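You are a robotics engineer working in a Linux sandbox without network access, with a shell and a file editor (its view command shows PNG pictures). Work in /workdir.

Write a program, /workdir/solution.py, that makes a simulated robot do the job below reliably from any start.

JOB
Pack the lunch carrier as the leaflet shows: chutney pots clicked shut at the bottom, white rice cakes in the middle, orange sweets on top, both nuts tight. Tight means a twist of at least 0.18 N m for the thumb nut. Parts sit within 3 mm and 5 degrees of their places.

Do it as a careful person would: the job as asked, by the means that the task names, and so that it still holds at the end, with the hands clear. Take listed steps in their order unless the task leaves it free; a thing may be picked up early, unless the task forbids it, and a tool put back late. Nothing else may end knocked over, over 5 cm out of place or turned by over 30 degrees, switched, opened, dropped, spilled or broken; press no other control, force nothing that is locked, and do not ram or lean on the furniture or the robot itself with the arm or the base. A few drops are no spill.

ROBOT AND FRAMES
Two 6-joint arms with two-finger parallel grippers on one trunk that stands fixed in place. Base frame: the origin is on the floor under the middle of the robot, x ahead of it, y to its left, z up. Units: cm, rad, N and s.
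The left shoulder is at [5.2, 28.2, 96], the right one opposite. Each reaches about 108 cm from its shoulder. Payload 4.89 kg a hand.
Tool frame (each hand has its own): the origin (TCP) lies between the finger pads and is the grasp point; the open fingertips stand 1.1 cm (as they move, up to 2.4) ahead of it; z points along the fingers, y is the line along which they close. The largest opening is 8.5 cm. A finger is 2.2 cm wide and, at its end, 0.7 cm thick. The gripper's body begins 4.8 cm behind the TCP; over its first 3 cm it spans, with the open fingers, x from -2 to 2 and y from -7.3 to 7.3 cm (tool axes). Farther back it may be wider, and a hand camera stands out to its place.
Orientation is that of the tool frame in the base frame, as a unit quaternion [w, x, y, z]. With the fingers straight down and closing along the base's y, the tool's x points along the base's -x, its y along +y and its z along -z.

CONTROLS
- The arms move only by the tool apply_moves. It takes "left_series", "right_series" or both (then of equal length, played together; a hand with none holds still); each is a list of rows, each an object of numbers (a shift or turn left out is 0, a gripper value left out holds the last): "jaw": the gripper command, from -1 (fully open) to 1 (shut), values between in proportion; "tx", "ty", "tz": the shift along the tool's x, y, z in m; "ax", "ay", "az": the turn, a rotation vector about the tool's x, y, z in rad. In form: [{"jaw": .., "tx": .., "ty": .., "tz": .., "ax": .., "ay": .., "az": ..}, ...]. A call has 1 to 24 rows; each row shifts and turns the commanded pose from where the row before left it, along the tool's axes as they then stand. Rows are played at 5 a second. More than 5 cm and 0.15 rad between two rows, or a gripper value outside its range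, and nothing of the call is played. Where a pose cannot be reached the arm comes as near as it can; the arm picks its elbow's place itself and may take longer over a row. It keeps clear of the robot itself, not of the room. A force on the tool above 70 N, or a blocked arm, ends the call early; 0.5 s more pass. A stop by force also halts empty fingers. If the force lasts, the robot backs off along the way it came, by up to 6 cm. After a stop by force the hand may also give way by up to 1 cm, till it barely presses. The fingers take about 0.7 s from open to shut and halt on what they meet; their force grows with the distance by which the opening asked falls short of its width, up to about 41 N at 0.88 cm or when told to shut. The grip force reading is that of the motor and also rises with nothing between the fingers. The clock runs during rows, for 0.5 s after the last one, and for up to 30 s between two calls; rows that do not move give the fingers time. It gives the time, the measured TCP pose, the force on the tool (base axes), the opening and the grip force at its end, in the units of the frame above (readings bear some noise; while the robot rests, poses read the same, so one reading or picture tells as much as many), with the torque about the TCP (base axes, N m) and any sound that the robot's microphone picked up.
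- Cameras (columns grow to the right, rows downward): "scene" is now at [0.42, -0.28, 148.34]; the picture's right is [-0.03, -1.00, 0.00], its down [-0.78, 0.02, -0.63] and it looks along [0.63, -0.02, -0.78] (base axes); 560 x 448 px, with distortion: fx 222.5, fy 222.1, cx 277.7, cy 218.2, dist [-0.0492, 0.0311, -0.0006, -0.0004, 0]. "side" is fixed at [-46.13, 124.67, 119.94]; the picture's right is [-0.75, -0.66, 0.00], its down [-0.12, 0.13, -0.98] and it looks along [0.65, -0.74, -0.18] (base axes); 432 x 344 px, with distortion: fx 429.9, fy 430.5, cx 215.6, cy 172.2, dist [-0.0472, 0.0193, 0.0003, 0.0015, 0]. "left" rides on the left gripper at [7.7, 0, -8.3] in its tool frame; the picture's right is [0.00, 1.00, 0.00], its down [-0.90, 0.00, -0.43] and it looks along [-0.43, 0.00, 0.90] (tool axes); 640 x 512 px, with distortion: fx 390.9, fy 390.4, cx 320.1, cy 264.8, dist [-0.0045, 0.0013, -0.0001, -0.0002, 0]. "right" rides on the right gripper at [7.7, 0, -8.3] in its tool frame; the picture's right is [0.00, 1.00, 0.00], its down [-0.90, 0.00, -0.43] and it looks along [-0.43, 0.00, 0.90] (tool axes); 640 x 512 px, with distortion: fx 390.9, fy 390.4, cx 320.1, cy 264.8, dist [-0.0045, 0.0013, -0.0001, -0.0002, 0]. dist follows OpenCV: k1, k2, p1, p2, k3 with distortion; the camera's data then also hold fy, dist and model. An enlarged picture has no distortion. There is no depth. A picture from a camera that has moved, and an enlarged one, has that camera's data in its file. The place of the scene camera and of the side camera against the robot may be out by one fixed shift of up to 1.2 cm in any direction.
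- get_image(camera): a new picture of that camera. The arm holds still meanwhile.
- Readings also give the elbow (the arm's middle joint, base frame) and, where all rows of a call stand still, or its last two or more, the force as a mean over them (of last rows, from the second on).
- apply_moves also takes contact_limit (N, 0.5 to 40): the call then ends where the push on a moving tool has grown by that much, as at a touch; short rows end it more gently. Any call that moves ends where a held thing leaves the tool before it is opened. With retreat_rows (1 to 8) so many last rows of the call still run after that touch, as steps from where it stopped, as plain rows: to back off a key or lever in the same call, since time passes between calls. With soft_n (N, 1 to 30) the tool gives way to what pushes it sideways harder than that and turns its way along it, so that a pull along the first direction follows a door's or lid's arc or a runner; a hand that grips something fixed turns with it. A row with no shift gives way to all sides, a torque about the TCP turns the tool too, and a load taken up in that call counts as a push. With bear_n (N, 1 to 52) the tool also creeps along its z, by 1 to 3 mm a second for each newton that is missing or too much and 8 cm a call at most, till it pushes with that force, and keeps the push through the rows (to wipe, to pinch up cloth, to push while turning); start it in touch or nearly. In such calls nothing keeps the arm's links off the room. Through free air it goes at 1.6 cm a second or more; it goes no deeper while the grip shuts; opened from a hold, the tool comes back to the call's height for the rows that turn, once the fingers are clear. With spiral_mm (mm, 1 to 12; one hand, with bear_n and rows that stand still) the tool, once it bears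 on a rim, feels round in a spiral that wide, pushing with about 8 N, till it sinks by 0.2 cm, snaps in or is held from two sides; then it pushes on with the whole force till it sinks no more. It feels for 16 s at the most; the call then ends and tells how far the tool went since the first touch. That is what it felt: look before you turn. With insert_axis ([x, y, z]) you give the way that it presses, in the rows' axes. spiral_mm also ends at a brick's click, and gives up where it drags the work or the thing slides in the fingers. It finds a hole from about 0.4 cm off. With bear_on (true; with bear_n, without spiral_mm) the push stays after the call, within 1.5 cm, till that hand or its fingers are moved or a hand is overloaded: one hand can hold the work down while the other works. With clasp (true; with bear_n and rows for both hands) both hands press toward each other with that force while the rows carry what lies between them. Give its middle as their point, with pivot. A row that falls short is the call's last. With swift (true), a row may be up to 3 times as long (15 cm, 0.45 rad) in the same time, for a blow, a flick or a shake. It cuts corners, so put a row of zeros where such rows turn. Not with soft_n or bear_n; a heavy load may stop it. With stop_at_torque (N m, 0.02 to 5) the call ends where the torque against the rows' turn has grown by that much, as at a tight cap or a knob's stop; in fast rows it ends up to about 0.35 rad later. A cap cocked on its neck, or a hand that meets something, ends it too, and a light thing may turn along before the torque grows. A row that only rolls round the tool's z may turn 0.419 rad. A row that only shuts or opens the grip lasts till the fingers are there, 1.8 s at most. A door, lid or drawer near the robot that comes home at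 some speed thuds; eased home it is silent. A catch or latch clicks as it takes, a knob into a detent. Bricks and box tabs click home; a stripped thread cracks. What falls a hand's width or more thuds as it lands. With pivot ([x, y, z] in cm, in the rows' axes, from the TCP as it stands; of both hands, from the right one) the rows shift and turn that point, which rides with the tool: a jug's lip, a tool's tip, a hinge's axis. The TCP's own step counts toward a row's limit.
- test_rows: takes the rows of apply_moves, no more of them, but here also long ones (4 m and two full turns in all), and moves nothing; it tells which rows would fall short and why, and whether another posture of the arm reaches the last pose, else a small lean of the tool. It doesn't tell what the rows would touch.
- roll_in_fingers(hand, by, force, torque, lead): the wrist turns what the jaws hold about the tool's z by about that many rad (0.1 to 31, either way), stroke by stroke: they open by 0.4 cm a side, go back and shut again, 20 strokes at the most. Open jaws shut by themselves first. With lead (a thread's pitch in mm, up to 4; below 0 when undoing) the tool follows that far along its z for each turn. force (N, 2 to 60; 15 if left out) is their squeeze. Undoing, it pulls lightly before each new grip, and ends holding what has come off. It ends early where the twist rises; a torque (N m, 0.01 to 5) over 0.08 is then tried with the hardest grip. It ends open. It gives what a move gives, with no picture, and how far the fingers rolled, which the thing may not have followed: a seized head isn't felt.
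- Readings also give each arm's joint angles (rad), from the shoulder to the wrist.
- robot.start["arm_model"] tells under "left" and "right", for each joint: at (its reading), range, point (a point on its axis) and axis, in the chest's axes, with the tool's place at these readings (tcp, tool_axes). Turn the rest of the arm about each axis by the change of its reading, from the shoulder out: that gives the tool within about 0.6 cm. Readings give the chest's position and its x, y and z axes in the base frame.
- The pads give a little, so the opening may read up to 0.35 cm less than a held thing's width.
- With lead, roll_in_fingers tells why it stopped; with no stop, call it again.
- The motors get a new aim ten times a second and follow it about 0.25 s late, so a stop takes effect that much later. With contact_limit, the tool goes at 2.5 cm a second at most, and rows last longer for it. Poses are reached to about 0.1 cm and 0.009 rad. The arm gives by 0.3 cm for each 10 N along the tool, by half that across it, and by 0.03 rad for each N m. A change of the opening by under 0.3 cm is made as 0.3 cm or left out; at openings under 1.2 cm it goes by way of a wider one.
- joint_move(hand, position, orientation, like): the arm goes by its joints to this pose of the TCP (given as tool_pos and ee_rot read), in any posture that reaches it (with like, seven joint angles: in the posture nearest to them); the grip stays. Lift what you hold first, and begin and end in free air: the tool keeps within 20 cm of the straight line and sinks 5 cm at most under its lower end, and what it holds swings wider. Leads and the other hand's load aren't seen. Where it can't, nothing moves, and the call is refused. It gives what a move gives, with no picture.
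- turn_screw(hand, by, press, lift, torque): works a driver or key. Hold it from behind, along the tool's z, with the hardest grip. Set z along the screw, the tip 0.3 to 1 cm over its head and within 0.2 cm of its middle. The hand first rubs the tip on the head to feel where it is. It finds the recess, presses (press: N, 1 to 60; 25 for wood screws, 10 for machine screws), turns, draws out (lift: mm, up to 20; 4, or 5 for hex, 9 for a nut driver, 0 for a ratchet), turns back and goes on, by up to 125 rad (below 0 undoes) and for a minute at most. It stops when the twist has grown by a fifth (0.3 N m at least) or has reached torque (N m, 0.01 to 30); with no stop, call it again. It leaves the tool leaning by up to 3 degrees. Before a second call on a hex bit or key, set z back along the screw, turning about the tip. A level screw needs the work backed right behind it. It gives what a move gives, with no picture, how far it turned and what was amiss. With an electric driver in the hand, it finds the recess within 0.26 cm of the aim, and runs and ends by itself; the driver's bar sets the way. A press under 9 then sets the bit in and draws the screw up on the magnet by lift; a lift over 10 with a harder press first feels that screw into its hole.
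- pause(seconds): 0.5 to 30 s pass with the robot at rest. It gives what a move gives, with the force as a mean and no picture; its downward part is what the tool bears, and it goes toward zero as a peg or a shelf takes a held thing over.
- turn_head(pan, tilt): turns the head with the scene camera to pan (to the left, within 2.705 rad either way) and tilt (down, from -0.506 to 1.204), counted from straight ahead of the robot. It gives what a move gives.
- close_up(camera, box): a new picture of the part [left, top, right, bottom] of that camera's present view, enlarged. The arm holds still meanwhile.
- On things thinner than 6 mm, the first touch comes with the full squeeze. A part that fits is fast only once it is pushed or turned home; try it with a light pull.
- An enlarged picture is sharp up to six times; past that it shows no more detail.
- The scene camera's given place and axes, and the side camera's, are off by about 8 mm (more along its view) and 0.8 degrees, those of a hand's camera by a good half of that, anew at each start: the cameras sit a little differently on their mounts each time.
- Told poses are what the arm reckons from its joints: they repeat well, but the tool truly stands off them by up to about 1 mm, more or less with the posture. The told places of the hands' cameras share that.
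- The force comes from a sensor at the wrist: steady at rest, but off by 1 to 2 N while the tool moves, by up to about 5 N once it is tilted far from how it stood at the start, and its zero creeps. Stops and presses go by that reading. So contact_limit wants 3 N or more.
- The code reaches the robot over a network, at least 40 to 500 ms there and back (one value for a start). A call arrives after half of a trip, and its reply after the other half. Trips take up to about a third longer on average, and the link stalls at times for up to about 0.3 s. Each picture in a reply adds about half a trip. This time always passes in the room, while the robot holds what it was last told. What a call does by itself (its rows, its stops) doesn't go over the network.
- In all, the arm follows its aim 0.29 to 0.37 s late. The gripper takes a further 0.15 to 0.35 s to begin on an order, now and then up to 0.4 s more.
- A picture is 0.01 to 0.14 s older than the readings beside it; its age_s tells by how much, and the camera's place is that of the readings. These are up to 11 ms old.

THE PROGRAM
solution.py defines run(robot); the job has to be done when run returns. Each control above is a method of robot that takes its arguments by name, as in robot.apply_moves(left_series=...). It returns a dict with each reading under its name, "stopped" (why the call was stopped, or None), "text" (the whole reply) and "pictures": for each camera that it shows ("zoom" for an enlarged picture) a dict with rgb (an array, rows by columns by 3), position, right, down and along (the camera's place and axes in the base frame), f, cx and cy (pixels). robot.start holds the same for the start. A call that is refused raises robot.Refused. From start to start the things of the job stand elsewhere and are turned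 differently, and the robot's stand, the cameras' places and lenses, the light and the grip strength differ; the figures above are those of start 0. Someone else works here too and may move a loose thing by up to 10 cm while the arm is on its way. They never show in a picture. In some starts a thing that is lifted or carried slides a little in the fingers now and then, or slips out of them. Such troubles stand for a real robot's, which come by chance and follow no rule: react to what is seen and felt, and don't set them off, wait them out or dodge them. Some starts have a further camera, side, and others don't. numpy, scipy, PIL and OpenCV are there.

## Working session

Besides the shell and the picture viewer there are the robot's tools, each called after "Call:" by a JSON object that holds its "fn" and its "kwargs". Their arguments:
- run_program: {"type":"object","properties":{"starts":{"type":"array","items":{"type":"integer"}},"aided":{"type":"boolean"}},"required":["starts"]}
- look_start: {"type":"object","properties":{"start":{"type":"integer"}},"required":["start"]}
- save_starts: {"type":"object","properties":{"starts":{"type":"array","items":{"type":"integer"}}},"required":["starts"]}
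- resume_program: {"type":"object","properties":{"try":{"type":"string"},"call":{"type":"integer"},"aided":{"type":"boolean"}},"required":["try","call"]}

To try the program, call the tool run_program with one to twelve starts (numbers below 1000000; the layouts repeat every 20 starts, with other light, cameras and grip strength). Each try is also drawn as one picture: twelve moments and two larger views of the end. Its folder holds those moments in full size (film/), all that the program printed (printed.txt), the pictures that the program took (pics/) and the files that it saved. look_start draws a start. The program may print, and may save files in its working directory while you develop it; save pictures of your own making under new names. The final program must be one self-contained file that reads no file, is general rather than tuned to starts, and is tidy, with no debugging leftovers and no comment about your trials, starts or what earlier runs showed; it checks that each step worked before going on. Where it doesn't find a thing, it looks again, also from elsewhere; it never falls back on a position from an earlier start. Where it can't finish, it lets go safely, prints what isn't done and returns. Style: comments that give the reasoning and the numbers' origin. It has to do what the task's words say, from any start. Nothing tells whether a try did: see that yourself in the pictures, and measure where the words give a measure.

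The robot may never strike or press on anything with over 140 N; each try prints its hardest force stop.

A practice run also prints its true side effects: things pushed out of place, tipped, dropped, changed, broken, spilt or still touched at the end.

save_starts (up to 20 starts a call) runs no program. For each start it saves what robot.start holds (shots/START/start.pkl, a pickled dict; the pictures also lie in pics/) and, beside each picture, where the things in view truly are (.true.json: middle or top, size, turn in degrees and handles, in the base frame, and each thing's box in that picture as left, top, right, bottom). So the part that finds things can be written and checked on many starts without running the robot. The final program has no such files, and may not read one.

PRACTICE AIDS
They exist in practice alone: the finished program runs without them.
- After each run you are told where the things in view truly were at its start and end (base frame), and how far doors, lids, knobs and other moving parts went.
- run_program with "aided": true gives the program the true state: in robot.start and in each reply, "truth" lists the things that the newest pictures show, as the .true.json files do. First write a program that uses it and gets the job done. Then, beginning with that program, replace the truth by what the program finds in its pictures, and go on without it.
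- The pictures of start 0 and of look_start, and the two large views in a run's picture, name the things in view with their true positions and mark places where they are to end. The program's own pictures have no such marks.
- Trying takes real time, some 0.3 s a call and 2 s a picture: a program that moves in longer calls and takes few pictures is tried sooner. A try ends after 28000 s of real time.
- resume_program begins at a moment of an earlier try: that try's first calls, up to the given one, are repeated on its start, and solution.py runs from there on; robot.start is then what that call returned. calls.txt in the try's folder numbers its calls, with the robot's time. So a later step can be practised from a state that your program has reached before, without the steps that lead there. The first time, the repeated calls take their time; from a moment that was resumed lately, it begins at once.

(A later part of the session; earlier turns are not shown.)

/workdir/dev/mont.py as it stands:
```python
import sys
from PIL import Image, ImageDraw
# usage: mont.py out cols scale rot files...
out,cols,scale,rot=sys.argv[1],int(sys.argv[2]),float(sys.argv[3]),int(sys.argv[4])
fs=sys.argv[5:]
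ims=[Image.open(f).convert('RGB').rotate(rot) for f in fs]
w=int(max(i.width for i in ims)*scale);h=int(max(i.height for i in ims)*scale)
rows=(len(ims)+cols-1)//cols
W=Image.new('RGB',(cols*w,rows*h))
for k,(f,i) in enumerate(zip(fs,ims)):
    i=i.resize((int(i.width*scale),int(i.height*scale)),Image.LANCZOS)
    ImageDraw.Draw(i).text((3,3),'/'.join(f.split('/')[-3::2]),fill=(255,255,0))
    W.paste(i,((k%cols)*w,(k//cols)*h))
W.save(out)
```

View /workdir/tmp/map.png

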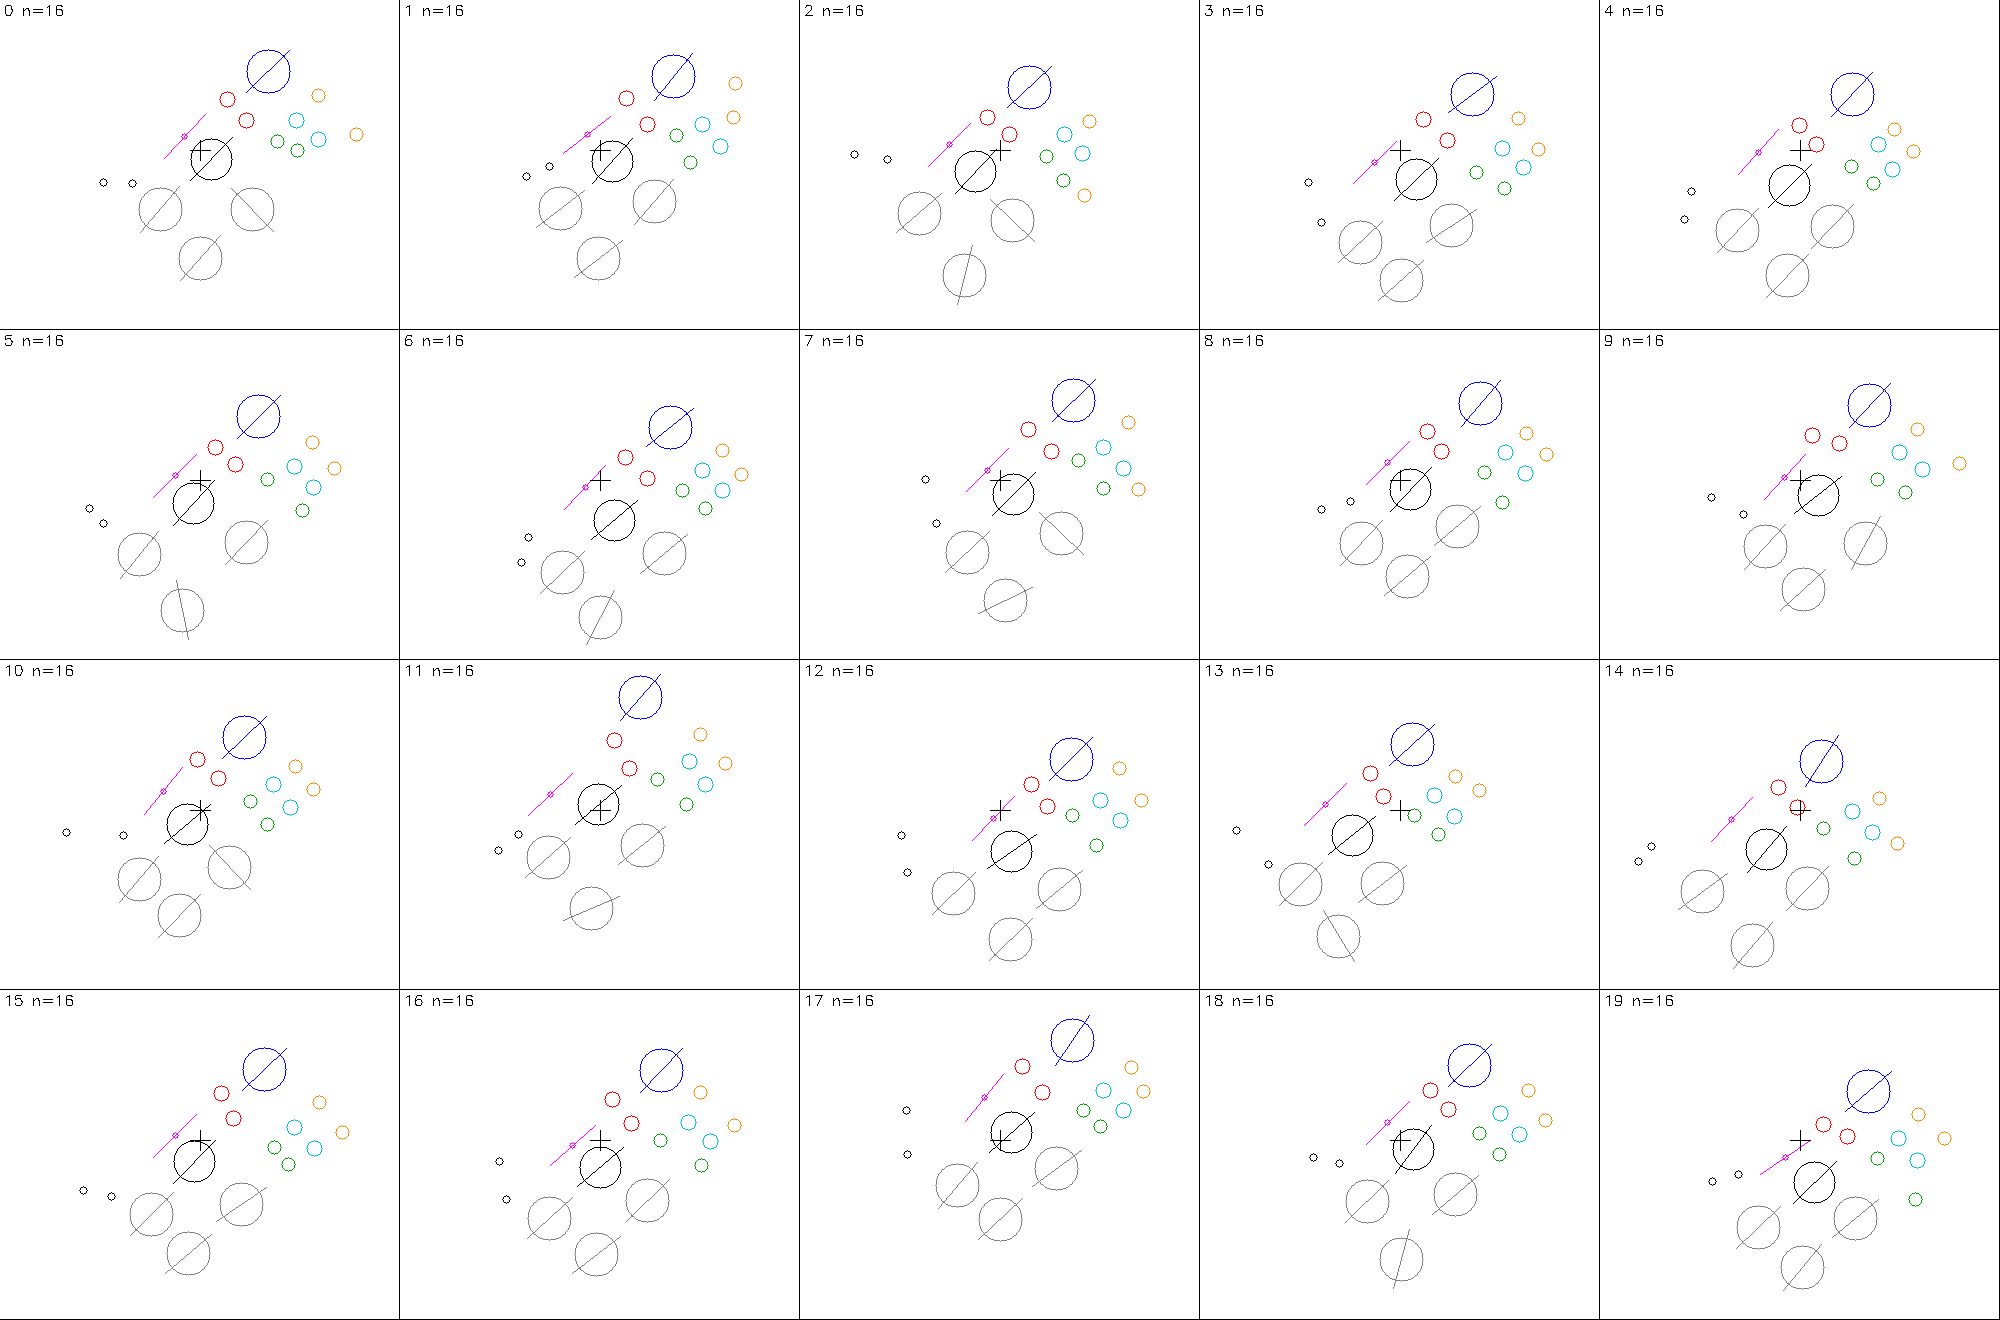

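View /workdir/tmp/m.png

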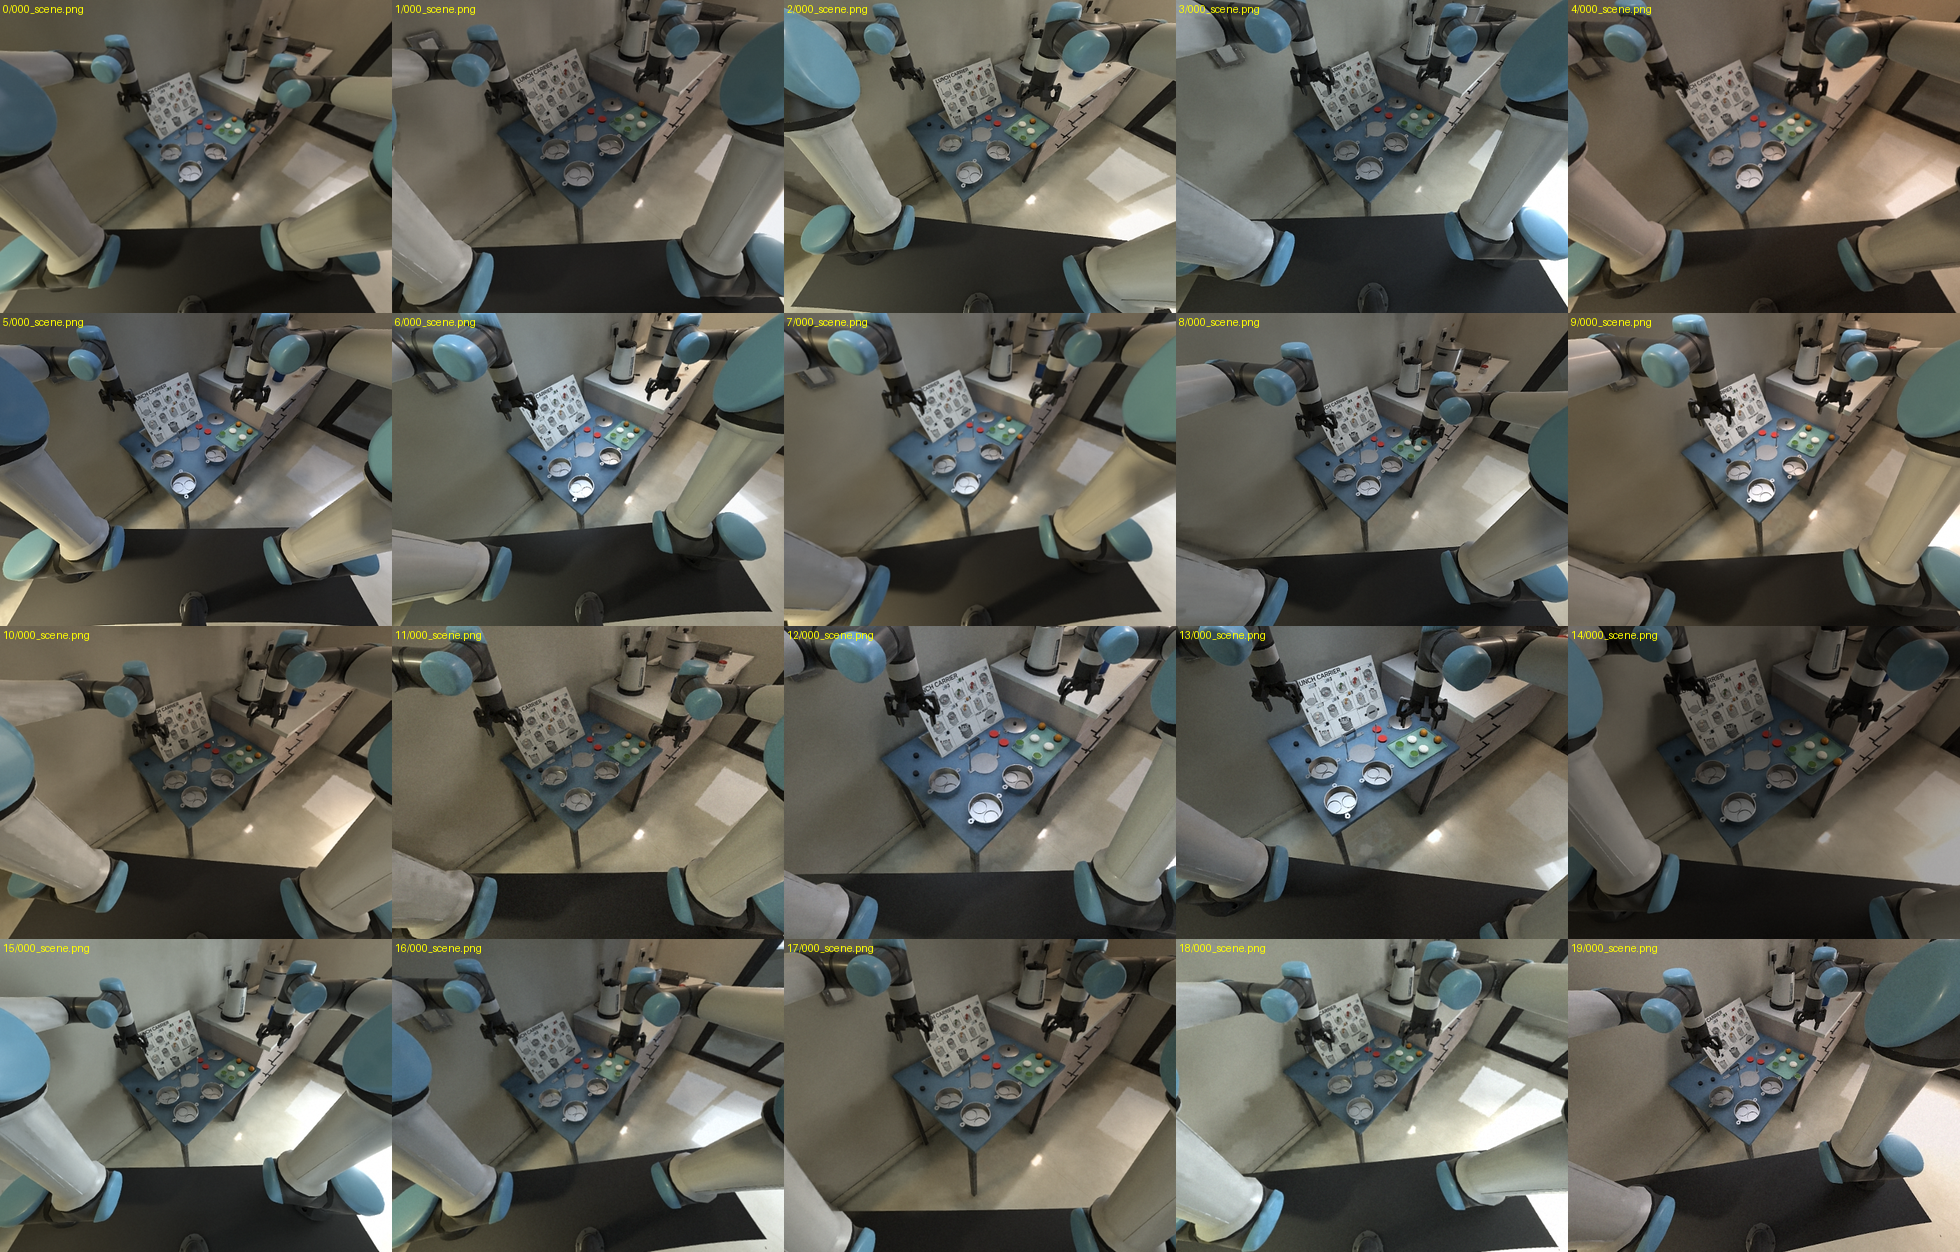

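```bash
cd /workdir && python3 -c "
import pickle,numpy as np
for s in (0,7):
    d=pickle.load(open(f'shots/{s}/start.pkl','rb'))
    print({k:v for k,v in d.items() if k not in('pictures','text','arm_model')})
    for h in d['arm_model']:
        print(h, d['arm_model'][h])
    print({k:(v if k!='rgb' else v.shape) for k,v in d['pictures']['left'].items()})
for s in range(20):
    d=pickle.load(open(f'shots/{s}/start.pkl','rb'))
    print(s,d['left_tool_pos'],d['left_ee_rot'],d['right_tool_pos'],d['right_ee_rot'],d['chest position'],d['head pan, tilt'],d['pictures']['left']['f'],d['pictures']['right']['f'],d['pictures']['left']['rgb'].shape, d['pictures']['right'].get('dist'))
"; ls runs/011_start0 runs/011_start0/pics | head -40
```

```text
{'stopped': None, 'time': 0.0, 'left_tool_pos': [65.0, 25.15, 102.37], 'left_ee_rot': [0.001, 0.0, 1.0, 0.0], 'left_ft_force': [0.0, 0.0, 0.0], 'left_moment': [0.0, 0.0, 0.0], 'left_grip_width': 8.51, 'left_gripper_force': 0.0, 'left_joint angles': [0.058, 0.286, 0.0, 1.548, 1.836, 1.571, 0.058], 'left_elbow': [17.91, 40.61, 136.81], 'right_tool_pos': [54.11, -31.05, 100.13], 'right_ee_rot': [0.0, 0.001, 1.0, 0.0], 'right_ft_force': [0.0, 0.0, 0.0], 'right_moment': [0.0, 0.0, 0.0], 'right_grip_width': 8.51, 'right_gripper_force': 0.1, 'right_joint angles': [-0.051, 0.023, 0.0, 1.918, 1.939, 1.571, -0.049], 'right_elbow': [7.01, -41.3, 138.5], 'chest position': [-0.01, -0.0, 96.01], 'chest axes': [[1.0, 0.0, 0.0], [0.0, 1.0, 0.0], [0.0, 0.0, 1.0]], 'head pan, tilt': [-0.03, 0.89]}
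left {'at': [0.05794, 0.28641, 0.0, 1.54793, 1.83539, 1.57062, 0.05812], 'range': [[-2.96706, 2.96706], [-1.65806, 1.95477], [0.0, 0.0], [0.03491, 2.86234], [-1.15192, 4.76475], [-2.96706, 2.96706], [-3.05433, 3.05433]], 'point': [[6.0, 42.0, 0.0], [5.2, 28.22, 0.0], [5.2, 28.22, 0.0], [17.95, 40.61, 40.77], [55.73, 38.41, 30.55], [54.99, 25.73, 30.55], [64.99, 25.15, 20.56]], 'axis': [[0.0, 0.0, -1.0], [0.0579, 0.9983, 0.0], [0.0, 0.0, 0.0], [0.0579, 0.9983, 0.0], [-0.0579, -0.9983, 0.0], [0.9983, -0.0579, 0.0009], [-0.0009, 0.0003, 1.0]], 'slides': [False, False, False, False, False, False, False], 'tcp': [65.0, 25.15, 6.36], 'tool_axes': [[-1.0, -0.0001, -0.0009], [-0.0001, 1.0, -0.0003], [0.0009, -0.0003, -1.0]]}
right {'at': [-0.05061, 0.02234, 0.0, 1.91777, 1.93993, 1.57132, -0.04957], 'range': [[-2.96706, 2.96706], [-1.65806, 1.95477], [0.0, 0.0], [0.03491, 2.86234], [-1.15192, 4.76475], [-2.96706, 2.96706], [-3.05433, 3.05433]], 'point': [[6.0, -42.0, 0.0], [6.7, -28.22, 0.0], [6.7, -28.22, 0.0], [6.98, -41.35, 42.49], [43.49, -43.2, 28.34], [44.14, -30.51, 28.34], [54.12, -31.02, 18.34]], 'axis': [[0.0, 0.0, 1.0], [0.0505, 0.9987, 0.0], [0.0, 0.0, 0.0], [0.0505, 0.9987, 0.0], [-0.0505, -0.9987, 0.0], [-0.9987, 0.0505, 0.0002], [-0.0002, -0.0006, -1.0]], 'slides': [False, False, False, False, False, False, False], 'tcp': [54.12, -31.03, 4.13], 'tool_axes': [[-1.0, 0.001, 0.0002], [0.001, 1.0, -0.0006], [-0.0002, -0.0006, -1.0]]}
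{'position': array([ 57.18,  25.16, 110.66]), 'right': array([-0.002 ,  1.    , -0.0012]), 'down': array([0.9027, 0.0023, 0.4304]), 'along': array([ 4.304e-01, -2.000e-04, -9.027e-01]), 'f': 390.9, 'cx': 320.1, 'cy': 264.8, 'fy': 390.4, 'dist': array([-0.0045,  0.0013, -0.0001, -0.0002,  0.    ]), 'model': 'radial', 'age_s': 0.033, 'rgb': (512, 640, 3)}
{'stopped': None, 'time': 0.0, 'left_tool_pos': [58.47, 17.52, 107.69], 'left_ee_rot': [0.0, 0.0, 1.0, 0.0], 'left_ft_force': [0.0, 0.0, 0.0], 'left_moment': [0.0, 0.0, 0.0], 'left_grip_width': 8.52, 'left_gripper_force': 0.1, 'left_joint angles': [0.202, 0.18, 0.0, 1.543, 1.723, 1.571, 0.202], 'left_elbow': [13.32, 39.79, 137.79], 'right_tool_pos': [60.16, -38.81, 106.16], 'right_ee_rot': [0.001, 0.0, 1.0, 0.0], 'right_ft_force': [0.0, 0.0, 0.0], 'right_moment': [0.0, 0.0, 0.0], 'right_grip_width': 8.52, 'right_gripper_force': 0.0, 'right_joint angles': [-0.19, 0.098, 0.0, 1.677, 1.775, 1.571, -0.19], 'right_elbow': [10.2, -42.11, 138.29], 'chest position': [0.01, 0.02, 96.01], 'chest axes': [[1.0, 0.0, 0.0], [0.0, 1.0, 0.0], [0.0, 0.0, 1.0]], 'head pan, tilt': [-0.136, 0.927]}
left {'at': [0.20298, 0.17907, 0.0, 1.54322, 1.72194, 1.57115, 0.20263], 'range': [[-2.96706, 2.96706], [-1.65806, 1.95477], [0.0, 0.0], [0.03491, 2.86234], [-1.15192, 4.76475], [-2.96706, 2.96706], [-3.05433, 3.05433]], 'point': [[6.0, 42.0, 0.0], [3.22, 28.48, 0.0], [3.22, 28.48, 0.0], [13.27, 39.79, 41.82], [51.23, 31.98, 35.91], [48.67, 19.54, 35.91], [58.46, 17.53, 25.9]], 'axis': [[0.0, 0.0, -1.0], [0.2016, 0.9795, 0.0], [0.0, 0.0, 0.0], [0.2016, 0.9795, 0.0], [-0.2016, -0.9795, 0.0], [0.9795, -0.2016, -0.0004], [0.0003, -0.0004, 1.0]], 'slides': [False, False, False, False, False, False, False], 'tcp': [58.46, 17.53, 11.7], 'tool_axes': [[-1.0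, 0.0003, 0.0003], [0.0003, 1.0, 0.0004], [-0.0003, 0.0004, -1.0]]}
right {'at': [-0.19076, 0.09809, 0.0, 1.67656, 1.77552, 1.57045, -0.19059], 'range': [[-2.96706, 2.96706], [-1.65806, 1.95477], [0.0, 0.0], [0.03491, 2.86234], [-1.15192, 4.76475], [-2.96706, 2.96706], [-3.05433, 3.05433]], 'point': [[6.0, -42.0, 0.0], [8.62, -28.45, 0.0], [8.62, -28.45, 0.0], [10.22, -42.1, 42.3], [47.91, -49.38, 34.36], [50.32, -36.91, 34.36], [60.15, -38.81, 24.37]], 'axis': [[0.0, 0.0, 1.0], [0.1896, 0.9819, 0.0], [0.0, 0.0, 0.0], [0.1896, 0.9819, 0.0], [-0.1896, -0.9819, 0.0], [-0.9819, 0.1896, -0.0009], [0.0009, 0.0002, -1.0]], 'slides': [False, False, False, False, False, False, False], 'tcp': [60.16, -38.81, 10.17], 'tool_axes': [[-1.0, 0.0001, -0.0009], [0.0001, 1.0, 0.0002], [0.0009, 0.0002, -1.0]]}
{'position': array([ 50.64,  17.54, 116.01]), 'right': array([-5.e-04,  1.e+00,  1.e-03]), 'down': array([ 9.029e-01, -1.000e-04,  4.299e-01]), 'along': array([ 0.4299,  0.0011, -0.9029]), 'f': 390.9, 'cx': 320.1, 'cy': 264.8, 'fy': 390.4, 'dist': array([-0.0045,  0.0013, -0.0001, -0.0002,  0.    ]), 'model': 'radial', 'age_s': 0.027, 'rgb': (512, 640, 3)}
0 [65.0, 25.15, 102.37] [0.001, 0.0, 1.0, 0.0] [54.11, -31.05, 100.13] [0.0, 0.001, 1.0, 0.0] [-0.01, -0.0, 96.01] [-0.03, 0.89] 390.9 390.9 (512, 640, 3) [-0.0045  0.0013 -0.0001 -0.0002  0.    ]
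1 [62.08, 26.38, 98.22] [0.0, 0.0, 1.0, 0.0] [69.28, -29.79, 101.72] [0.0, 0.0, 1.0, 0.0] [0.02, 0.01, 95.99] [-0.04, 0.892] 390.9 390.9 (512, 640, 3) [-0.0045  0.0013 -0.0001 -0.0002  0.    ]
2 [67.74, 39.89, 104.25] [0.0, 0.0, 1.0, 0.0] [54.15, -14.61, 108.1] [0.001, 0.0, 1.0, 0.0] [0.01, 0.01, 96.01] [0.113, 0.93] 390.9 390.9 (512, 640, 3) [-0.0045  0.0013 -0.0001 -0.0002  0.    ]
3 [56.16, 19.12, 107.33] [0.0, 0.0, 1.0, 0.0] [69.16, -29.87, 99.92] [0.0, -0.001, 1.0, 0.0] [-0.0, 0.0, 95.99] [-0.024, 0.935] 390.9 390.9 (512, 640, 3) [-0.0045  0.0013 -0.0001 -0.0002  0.    ]
4 [63.27, 32.52, 105.82] [-0.002, 0.001, 1.0, 0.0] [52.93, -18.39, 107.9] [0.0, 0.0, 1.0, 0.0] [-0.01, 0.01, 96.0] [-0.058, 0.929] 390.9 390.9 (512, 640, 3) [-0.0045  0.0013 -0.0001 -0.0002  0.    ]
5 [65.31, 33.24, 102.1] [0.0, -0.001, 1.0, 0.0] [57.86, -22.22, 107.59] [0.0, 0.0, 1.0, 0.0] [-0.01, -0.01, 96.0] [-0.01, 0.948] 390.9 390.9 (512, 640, 3) [-0.0045  0.0013 -0.0001 -0.0002  0.    ]
6 [52.05, 20.83, 108.75] [0.0, 0.0, 1.0, 0.0] [68.0, -40.61, 103.96] [0.0, 0.0, 1.0, -0.001] [0.0, 0.02, 96.01] [-0.079, 0.953] 390.9 390.9 (512, 640, 3) [-0.0045  0.0013 -0.0001 -0.0002  0.    ]
7 [58.47, 17.52, 107.69] [0.0, 0.0, 1.0, 0.0] [60.16, -38.81, 106.16] [0.001, 0.0, 1.0, 0.0] [0.01, 0.02, 96.01] [-0.136, 0.927] 390.9 390.9 (512, 640, 3) [-0.0045  0.0013 -0.0001 -0.0002  0.    ]
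8 [53.51, 16.55, 107.49] [0.0, 0.0, 1.0, 0.0] [56.88, -27.89, 98.11] [0.0, 0.0, 1.0, 0.0] [-0.01, -0.01, 96.01] [-0.065, 0.862] 390.9 390.9 (512, 640, 3) [-0.0045  0.0013 -0.0001 -0.0002  0.    ]
9 [54.23, 14.2, 108.24] [0.0, 0.0, 1.0, 0.0] [70.01, -33.53, 100.74] [0.0, 0.0, 1.0, 0.0] [-0.0, -0.0, 95.99] [-0.052, 0.885] 390.9 390.9 (512, 640, 3) [-0.0045  0.0013 -0.0001 -0.0002  0.    ]
10 [56.92, 24.05, 101.85] [0.0, 0.0, 1.0, 0.0] [64.55, -21.87, 107.76] [0.0, 0.0, 1.0, 0.0] [-0.02, -0.01, 96.0] [0.096, 0.894] 390.9 390.9 (512, 640, 3) [-0.0045  0.0013 -0.0001 -0.0002  0.    ]
11 [54.37, 26.98, 108.71] [-0.001, -0.001, 1.0, 0.0] [58.84, -32.62, 99.58] [0.0, 0.001, 1.0, 0.0] [-0.01, 0.01, 96.01] [-0.014, 0.867] 390.9 390.9 (512, 640, 3) [-0.0045  0.0013 -0.0001 -0.0002  0.    ]
12 [53.19, 17.63, 105.49] [0.0, 0.0, 1.0, 0.0] [70.6, -36.61, 100.57] [0.0, 0.0, 1.0, 0.0] [0.0, 0.0, 96.0] [-0.019, 0.937] 390.9 390.9 (512, 640, 3) [-0.0045  0.0013 -0.0001 -0.0002  0.    ]
13 [54.15, 35.54, 106.76] [0.0, 0.0, 1.0, 0.0] [55.54, -7.56, 103.44] [0.0, -0.001, 1.0, 0.0] [-0.01, 0.0, 95.99] [0.133, 0.916] 390.9 390.9 (512, 640, 3) [-0.0045  0.0013 -0.0001 -0.0002  0.    ]
14 [64.39, 32.42, 102.63] [0.0, 0.0, 1.0, 0.0] [52.56, -19.34, 105.6] [0.0, 0.0, 1.0, 0.0] [0.02, -0.01, 96.0] [0.082, 0.939] 390.9 390.9 (512, 640, 3) [-0.0045  0.0013 -0.0001 -0.0002  0.    ]
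15 [62.9, 26.97, 101.16] [-0.001, 0.0, 1.0, 0.0] [62.27, -36.16, 105.8] [0.001, 0.0, 1.0, 0.0] [-0.0, 0.0, 95.99] [-0.016, 0.897] 390.9 390.9 (512, 640, 3) [-0.0045  0.0013 -0.0001 -0.0002  0.    ]
16 [66.11, 30.06, 106.28] [0.0, 0.0, 1.0, 0.0] [51.37, -22.43, 106.0] [0.0, 0.0, 1.0, 0.0] [-0.01, -0.01, 96.0] [-0.115, 0.916] 390.9 390.9 (512, 640, 3) [-0.0045  0.0013 -0.0001 -0.0002  0.    ]
17 [63.22, 20.79, 108.27] [0.001, 0.001, 1.0, 0.0] [64.49, -30.62, 107.12] [0.0, -0.001, 1.0, 0.001] [0.01, 0.01, 96.01] [-0.024, 0.831] 390.9 390.9 (512, 640, 3) [-0.0045  0.0013 -0.0001 -0.0002  0.    ]
18 [57.54, 14.65, 101.97] [0.0, 0.0, 1.0, 0.0] [50.71, -23.87, 107.1] [0.0, 0.0, 1.0, 0.0] [-0.0, -0.0, 96.0] [-0.093, 0.915] 390.9 390.9 (512, 640, 3) [-0.0045  0.0013 -0.0001 -0.0002  0.    ]
19 [54.52, 12.99, 101.89] [0.0, 0.0, 1.0, 0.0] [66.22, -34.42, 102.65] [0.0, 0.0, 1.0, 0.0] [0.01, 0.02, 95.99] [-0.164, 0.935] 390.9 390.9 (512, 640, 3) [-0.0045  0.0013 -0.0001 -0.0002  0.    ]
runs/011_start0:
calls.txt
film
film.png
pics
printed.txt
solution.py

runs/011_start0/pics:
000_left.json
000_left.png
000_right.json
000_right.png
000_scene.json
000_scene.png
000_side.json
000_side.png
007_left.json
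007_left.png
008_zoom.json
008_zoom.png
011_left.json
011_left.png
012_zoom.json
012_zoom.png
014_left.json
014_left.png
015_zoom.json
015_zoom.png
017_left.json
017_left.png
018_zoom.json
018_zoom.png
022_left.json
022_left.png
023_zoom.json
023_zoom.png
028_right.json
028_right.png
```

```bash
mkdir -p /workdir/src && cd /workdir && cat > src/a_head.py <<'E'
"""Packs a three-tier lunch carrier in the order of its leaflet.

Lengths are in cm, angles in rad, forces in N. A pose is a 4 x 4 matrix in the base frame.
"""
import itertools

import cv2
import numpy as np
from scipy.spatial.transform import Rotation


class Trouble(Exception):
    """A step did not go as planned; the text says what was seen or felt."""


# ---------------------------------------------------------------- poses

def pose(position=(0, 0, 0), turn=(0, 0, 0)):
    T = np.eye(4)
    T[:3, :3] = cv2.Rodrigues(np.array(turn, float))[0]
    T[:3, 3] = position
    return T


def level(position, yaw=0.0):
    return pose(position, (0, 0, yaw))


def raised(T, height):
    return pose((0, 0, height)) @ T


def carry(T, points):
    return np.asarray(points, float) @ T[:3, :3].T + T[:3, 3]


def heading(T):
    return np.arctan2(T[1, 0] - T[0, 1], T[0, 0] + T[1, 1])


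def tilt(T):
    return np.arccos(np.clip(T[2, 2], -1, 1))


def turn_of(T):
    return Rotation.from_matrix(T[:3, :3]).as_rotvec()


def apart(A, B):
    """The distance between two poses, seen from above."""
    return np.linalg.norm(A[:2, 3] - B[:2, 3])


def wrap(angle, period=2 * np.pi):
    return (angle + period / 2) % period - period / 2


inv = np.linalg.inv
FINGERS_DOWN = np.diag([-1.0, 1, -1, 1])


def hand_pose(position, yaw, lean=0.0):
    """At yaw 0 the camera is on the robot's side; a lean points the fingers away from it."""
    return level(position, yaw) @ pose(turn=(0, -lean, 0)) @ FINGERS_DOWN
E
cat > src/d_arm.py <<'E'


# ---------------------------------------------------------------- one arm

OPEN = 8.5


class Arm:
    """Turns goals in the base frame into rows. Rows count from the commanded pose, not from
    the measured one, so that is kept track of here, as aim."""

    def __init__(self, robot, side):
        self.robot, self.side, self.reply = robot, side, robot.start
        joints = robot.start["arm_model"][side]["point"]
        self.base = np.add(joints[0], robot.start["chest position"])
        self.aim = self.pose
        self.mount = np.eye(4)      # how the camera truly sits, against what is told

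    def read(self, name):
        return self.reply[f"{self.side}_{name}"]

    @property
    def pose(self):
        w, x, y, z = self.read("ee_rot")
        return pose(self.read("tool_pos"), Rotation.from_quat([x, y, z, w]).as_rotvec())

    def yaw(self, T):
        """The hand's yaw, counted so that the last joint never passes its end stop."""
        reach = T[:3, 3] - 24.2 * T[:3, 2] - self.base
        ahead = np.arctan2(reach[1], reach[0]) + np.sign(self.base[1]) * np.arcsin(13.4 / np.hypot(*reach[:2]))
        return ahead + wrap(heading(T @ FINGERS_DOWN) - ahead)

    def line(self, A, B, step=4.0):
        """Poses from A to B, no further apart than a row may be."""
        ends = [np.r_[T[:3, 3], self.yaw(T), turn_of(level((0, 0, 0), -self.yaw(T)) @ T @ FINGERS_DOWN)]
                for T in (A, B)]
        change = ends[1] - ends[0]
        count = int(max(np.linalg.norm(change[:3]) / step, np.linalg.norm(change[3:]) / 0.14)) + 1
        return [level(q[:3], q[3]) @ pose(turn=q[4:]) @ FINGERS_DOWN
                for q in np.linspace(*ends, count + 1)[1:]]

    def play(self, rows, **options):
        self.reply = self.robot.apply_moves(**{f"{self.side}_series": rows}, **options)
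        return self.reply["stopped"]

    def move(self, *goals, step=4.0):
        path = [self.aim]
        for goal in goals:
            path += self.line(path[-1], goal, step)
        path.append(path[-1])
        steps = [inv(A) @ B for A, B in zip(path, path[1:])]
        rows = [dict(zip(("tx", "ty", "tz", "ax", "ay", "az"), map(float, np.r_[T[:3, 3] / 100, turn_of(T)])))
                for T in steps]
        for first in range(0, len(rows), 24):
            stopped = self.play(rows[first:first + 24])
            if stopped or "out of reach" in self.reply["text"]:
                self.aim = self.pose
                raise Trouble(stopped or "out of reach")
        self.aim = path[-1]
E
cat src/a_head.py src/d_arm.py > solution.py; cat >> solution.py <<'E'

def run(robot):
    import pickle
    arms={s:Arm(robot,s) for s in('left','right')}
    park={s:hand_pose((40,38*k,112),0) for s,k in(('left',1),('right',-1))}
    for s,a in arms.items(): a.move(raised(a.aim,max(0,108-a.aim[2,3])),park[s])
    r=robot.get_image(camera='scene'); pic=r['pictures']['scene']; truth=r['truth']
    X,Y=np.mgrid[10:150:1.,-80:80:1.]; P=np.dstack([X,Y,74+0*X])-pic['position']
    z=P@pic['along']; u=(pic['cx']+pic['f']*(P@pic['right'])/z).astype('f4'); v=(pic['cy']+pic['f']*(P@pic['down'])/z).astype('f4')
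    im=cv2.remap(pic['rgb'],u,v,cv2.INTER_LINEAR).astype('f4')+5
    b=np.log(im[...,2]/im[...,0]); b=(b-np.median(b)>0.35).astype('f4')
    n,lab,st,ce=cv2.connectedComponentsWithStats(b.astype('u1'))
    k=1+st[1:,4].argmax(); rect=cv2.minAreaRect(np.stack([X[lab==k],Y[lab==k]],1).astype('f4')); print(rect)
    C=np.r_[rect[0],74]; d=np.radians; log=[]
    def view(s,t,yaw,lean,dist,tag):
        T=hand_pose((0,0,0),d(yaw),d(lean)); T[:3,3]=t-T[:3,:3]@(np.array([7.7,0,-8.3])+dist*np.array([-.43,0,.903]))
        T[2,3]=max(T[2,3],92.5)
        try: arms[s].move(T)
        except Trouble as e: print(tag,e,arms[s].pose[:3,3],T[:3,3])
        r=robot.get_image(camera=s); log.append((tag,s,arms[s].pose,r['truth'],arms[s].read('joint angles'),arms[s].read('elbow'),T))
    at=lambda n:[np.array(t['centre']) for t in truth if t['name']==n]
    tin=min(at('lunch tin'),key=lambda p:p[0])
    for s,k in(('left',1),('right',-1)):
        view(s,C+(-4,24*k,0),0,-15,44,'high')
        if s=='right': view(s,C+(20,-14,0),10,5,50,'high')
        view(s,C+(0,0,0),45 if k<0 else -10,-10,46,'high')
        view(s,C+(-24,0,0),-40*k,-22,46,'high')
        for yaw,lean,dist in((-110,0,28),(-60,12,30),(0,-25,29),(60,0,28),(120,0,28)):
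            view(s,tin,yaw-30*k,lean,dist,'cal')
        if s=='left':
            for p in at('thumb nut')+at('carrier handle'): view(s,p,45,0,30,'low')
        else:
            for n in('carrier frame','pot lid','chutney pot','sweet ball','carrier lid'): view(s,np.mean(at(n),0),10,20 if n=='carrier lid' else 0,32,'low')
        arms[s].move(park[s])
    pickle.dump((rect,truth,log),open('log.pkl','wb'))
E
```

```text
(no output)
```

Call:
{"fn": "run_program", "kwargs": {"starts": [0], "aided": true}}

```text
start 0: the program ran to its end; ended at 80 s after 55 calls; force stops 0; side effects: none; picture: runs/012_start0/film.png
truly, at the start (base frame, cm): carrier frame middle [72.5, -3.2, 81.5], turned -44.0 degrees; lunch tin middle [58.4, -14.7, 76.2], turned 44.0 degrees; lunch tin middle [45.0, -0.1, 76.2], turned -42.0 degrees; lunch tin middle [58.4, 11.1, 76.2], turned -41.0 degrees; carrier lid middle [96.8, -18.9, 75.2], turned -46.0 degrees; carrier handle middle [78.7, 4.2, 76.6], turned -43.0 degrees; chutney pot middle [75.0, -27.2, 75.7], turned -43.0 degrees; rice cake middle [77.8, -32.8, 75.6], turned 138.0 degrees; sweet ball middle [79.2, -43.6, 75.6], turned 32.0 degrees; chutney pot middle [77.4, -21.5, 75.7], turned 138.0 degrees; rice cake middle [83.2, -26.8, 75.6], turned 138.0 degrees; sweet ball middle [90.2, -32.8, 76.0], turned -122.0 degrees; pot lid middle [83.3, -13.0, 74.6], turned 128.0 degrees; thumb nut middle [66.0, 26.7, 74.9], turned -93.0 degrees; pot lid middle [88.9, -7.6, 74.6], turned 161.0 degrees; thumb nut middle [65.8, 18.8, 74.9], turned 71.0 degrees
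truly, at the end (base frame, cm): carrier frame middle [72.5, -3.2, 81.5], turned -44.0 degrees; lunch tin middle [58.4, -14.7, 76.2], turned 44.0 degrees; lunch tin middle [45.0, -0.1, 76.2], turned -42.0 degrees; lunch tin middle [58.4, 11.1, 76.2], turned -41.0 degrees; carrier lid middle [96.8, -18.9, 75.2], turned -46.0 degrees; carrier handle middle [78.7, 4.2, 76.6], turned -43.0 degrees; chutney pot middle [75.0, -27.2, 75.7], turned -43.0 degrees; rice cake middle [77.8, -32.8, 75.6], turned 138.0 degrees; sweet ball middle [79.2, -43.6, 75.6], turned 32.0 degrees; chutney pot middle [77.4, -21.5, 75.7], turned 138.0 degrees; rice cake middle [83.2, -26.8, 75.6], turned 138.0 degrees; sweet ball middle [90.2, -32.8, 76.0], turned -122.0 degrees; pot lid middle [83.3, -13.0, 74.6], turned 128.0 degrees; thumb nut middle [66.0, 26.7, 74.9], turned -93.0 degrees; pot lid middle [88.9, -7.6, 74.6], turned 161.0 degrees; thumb nut middle [65.8, 18.8, 74.9], turned 71.0 degrees
((78.25000762939453, -2.7500076293945312), (61.51829147338867, 72.12489318847656), 45.0)
```

```bash
cd /workdir; python3 dev/mont.py tmp/m.png 5 0.6 0 $(ls runs/012_start0/pics/*{left,right}.png | sort | tail -n +3)
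```

```text
(no output)
```

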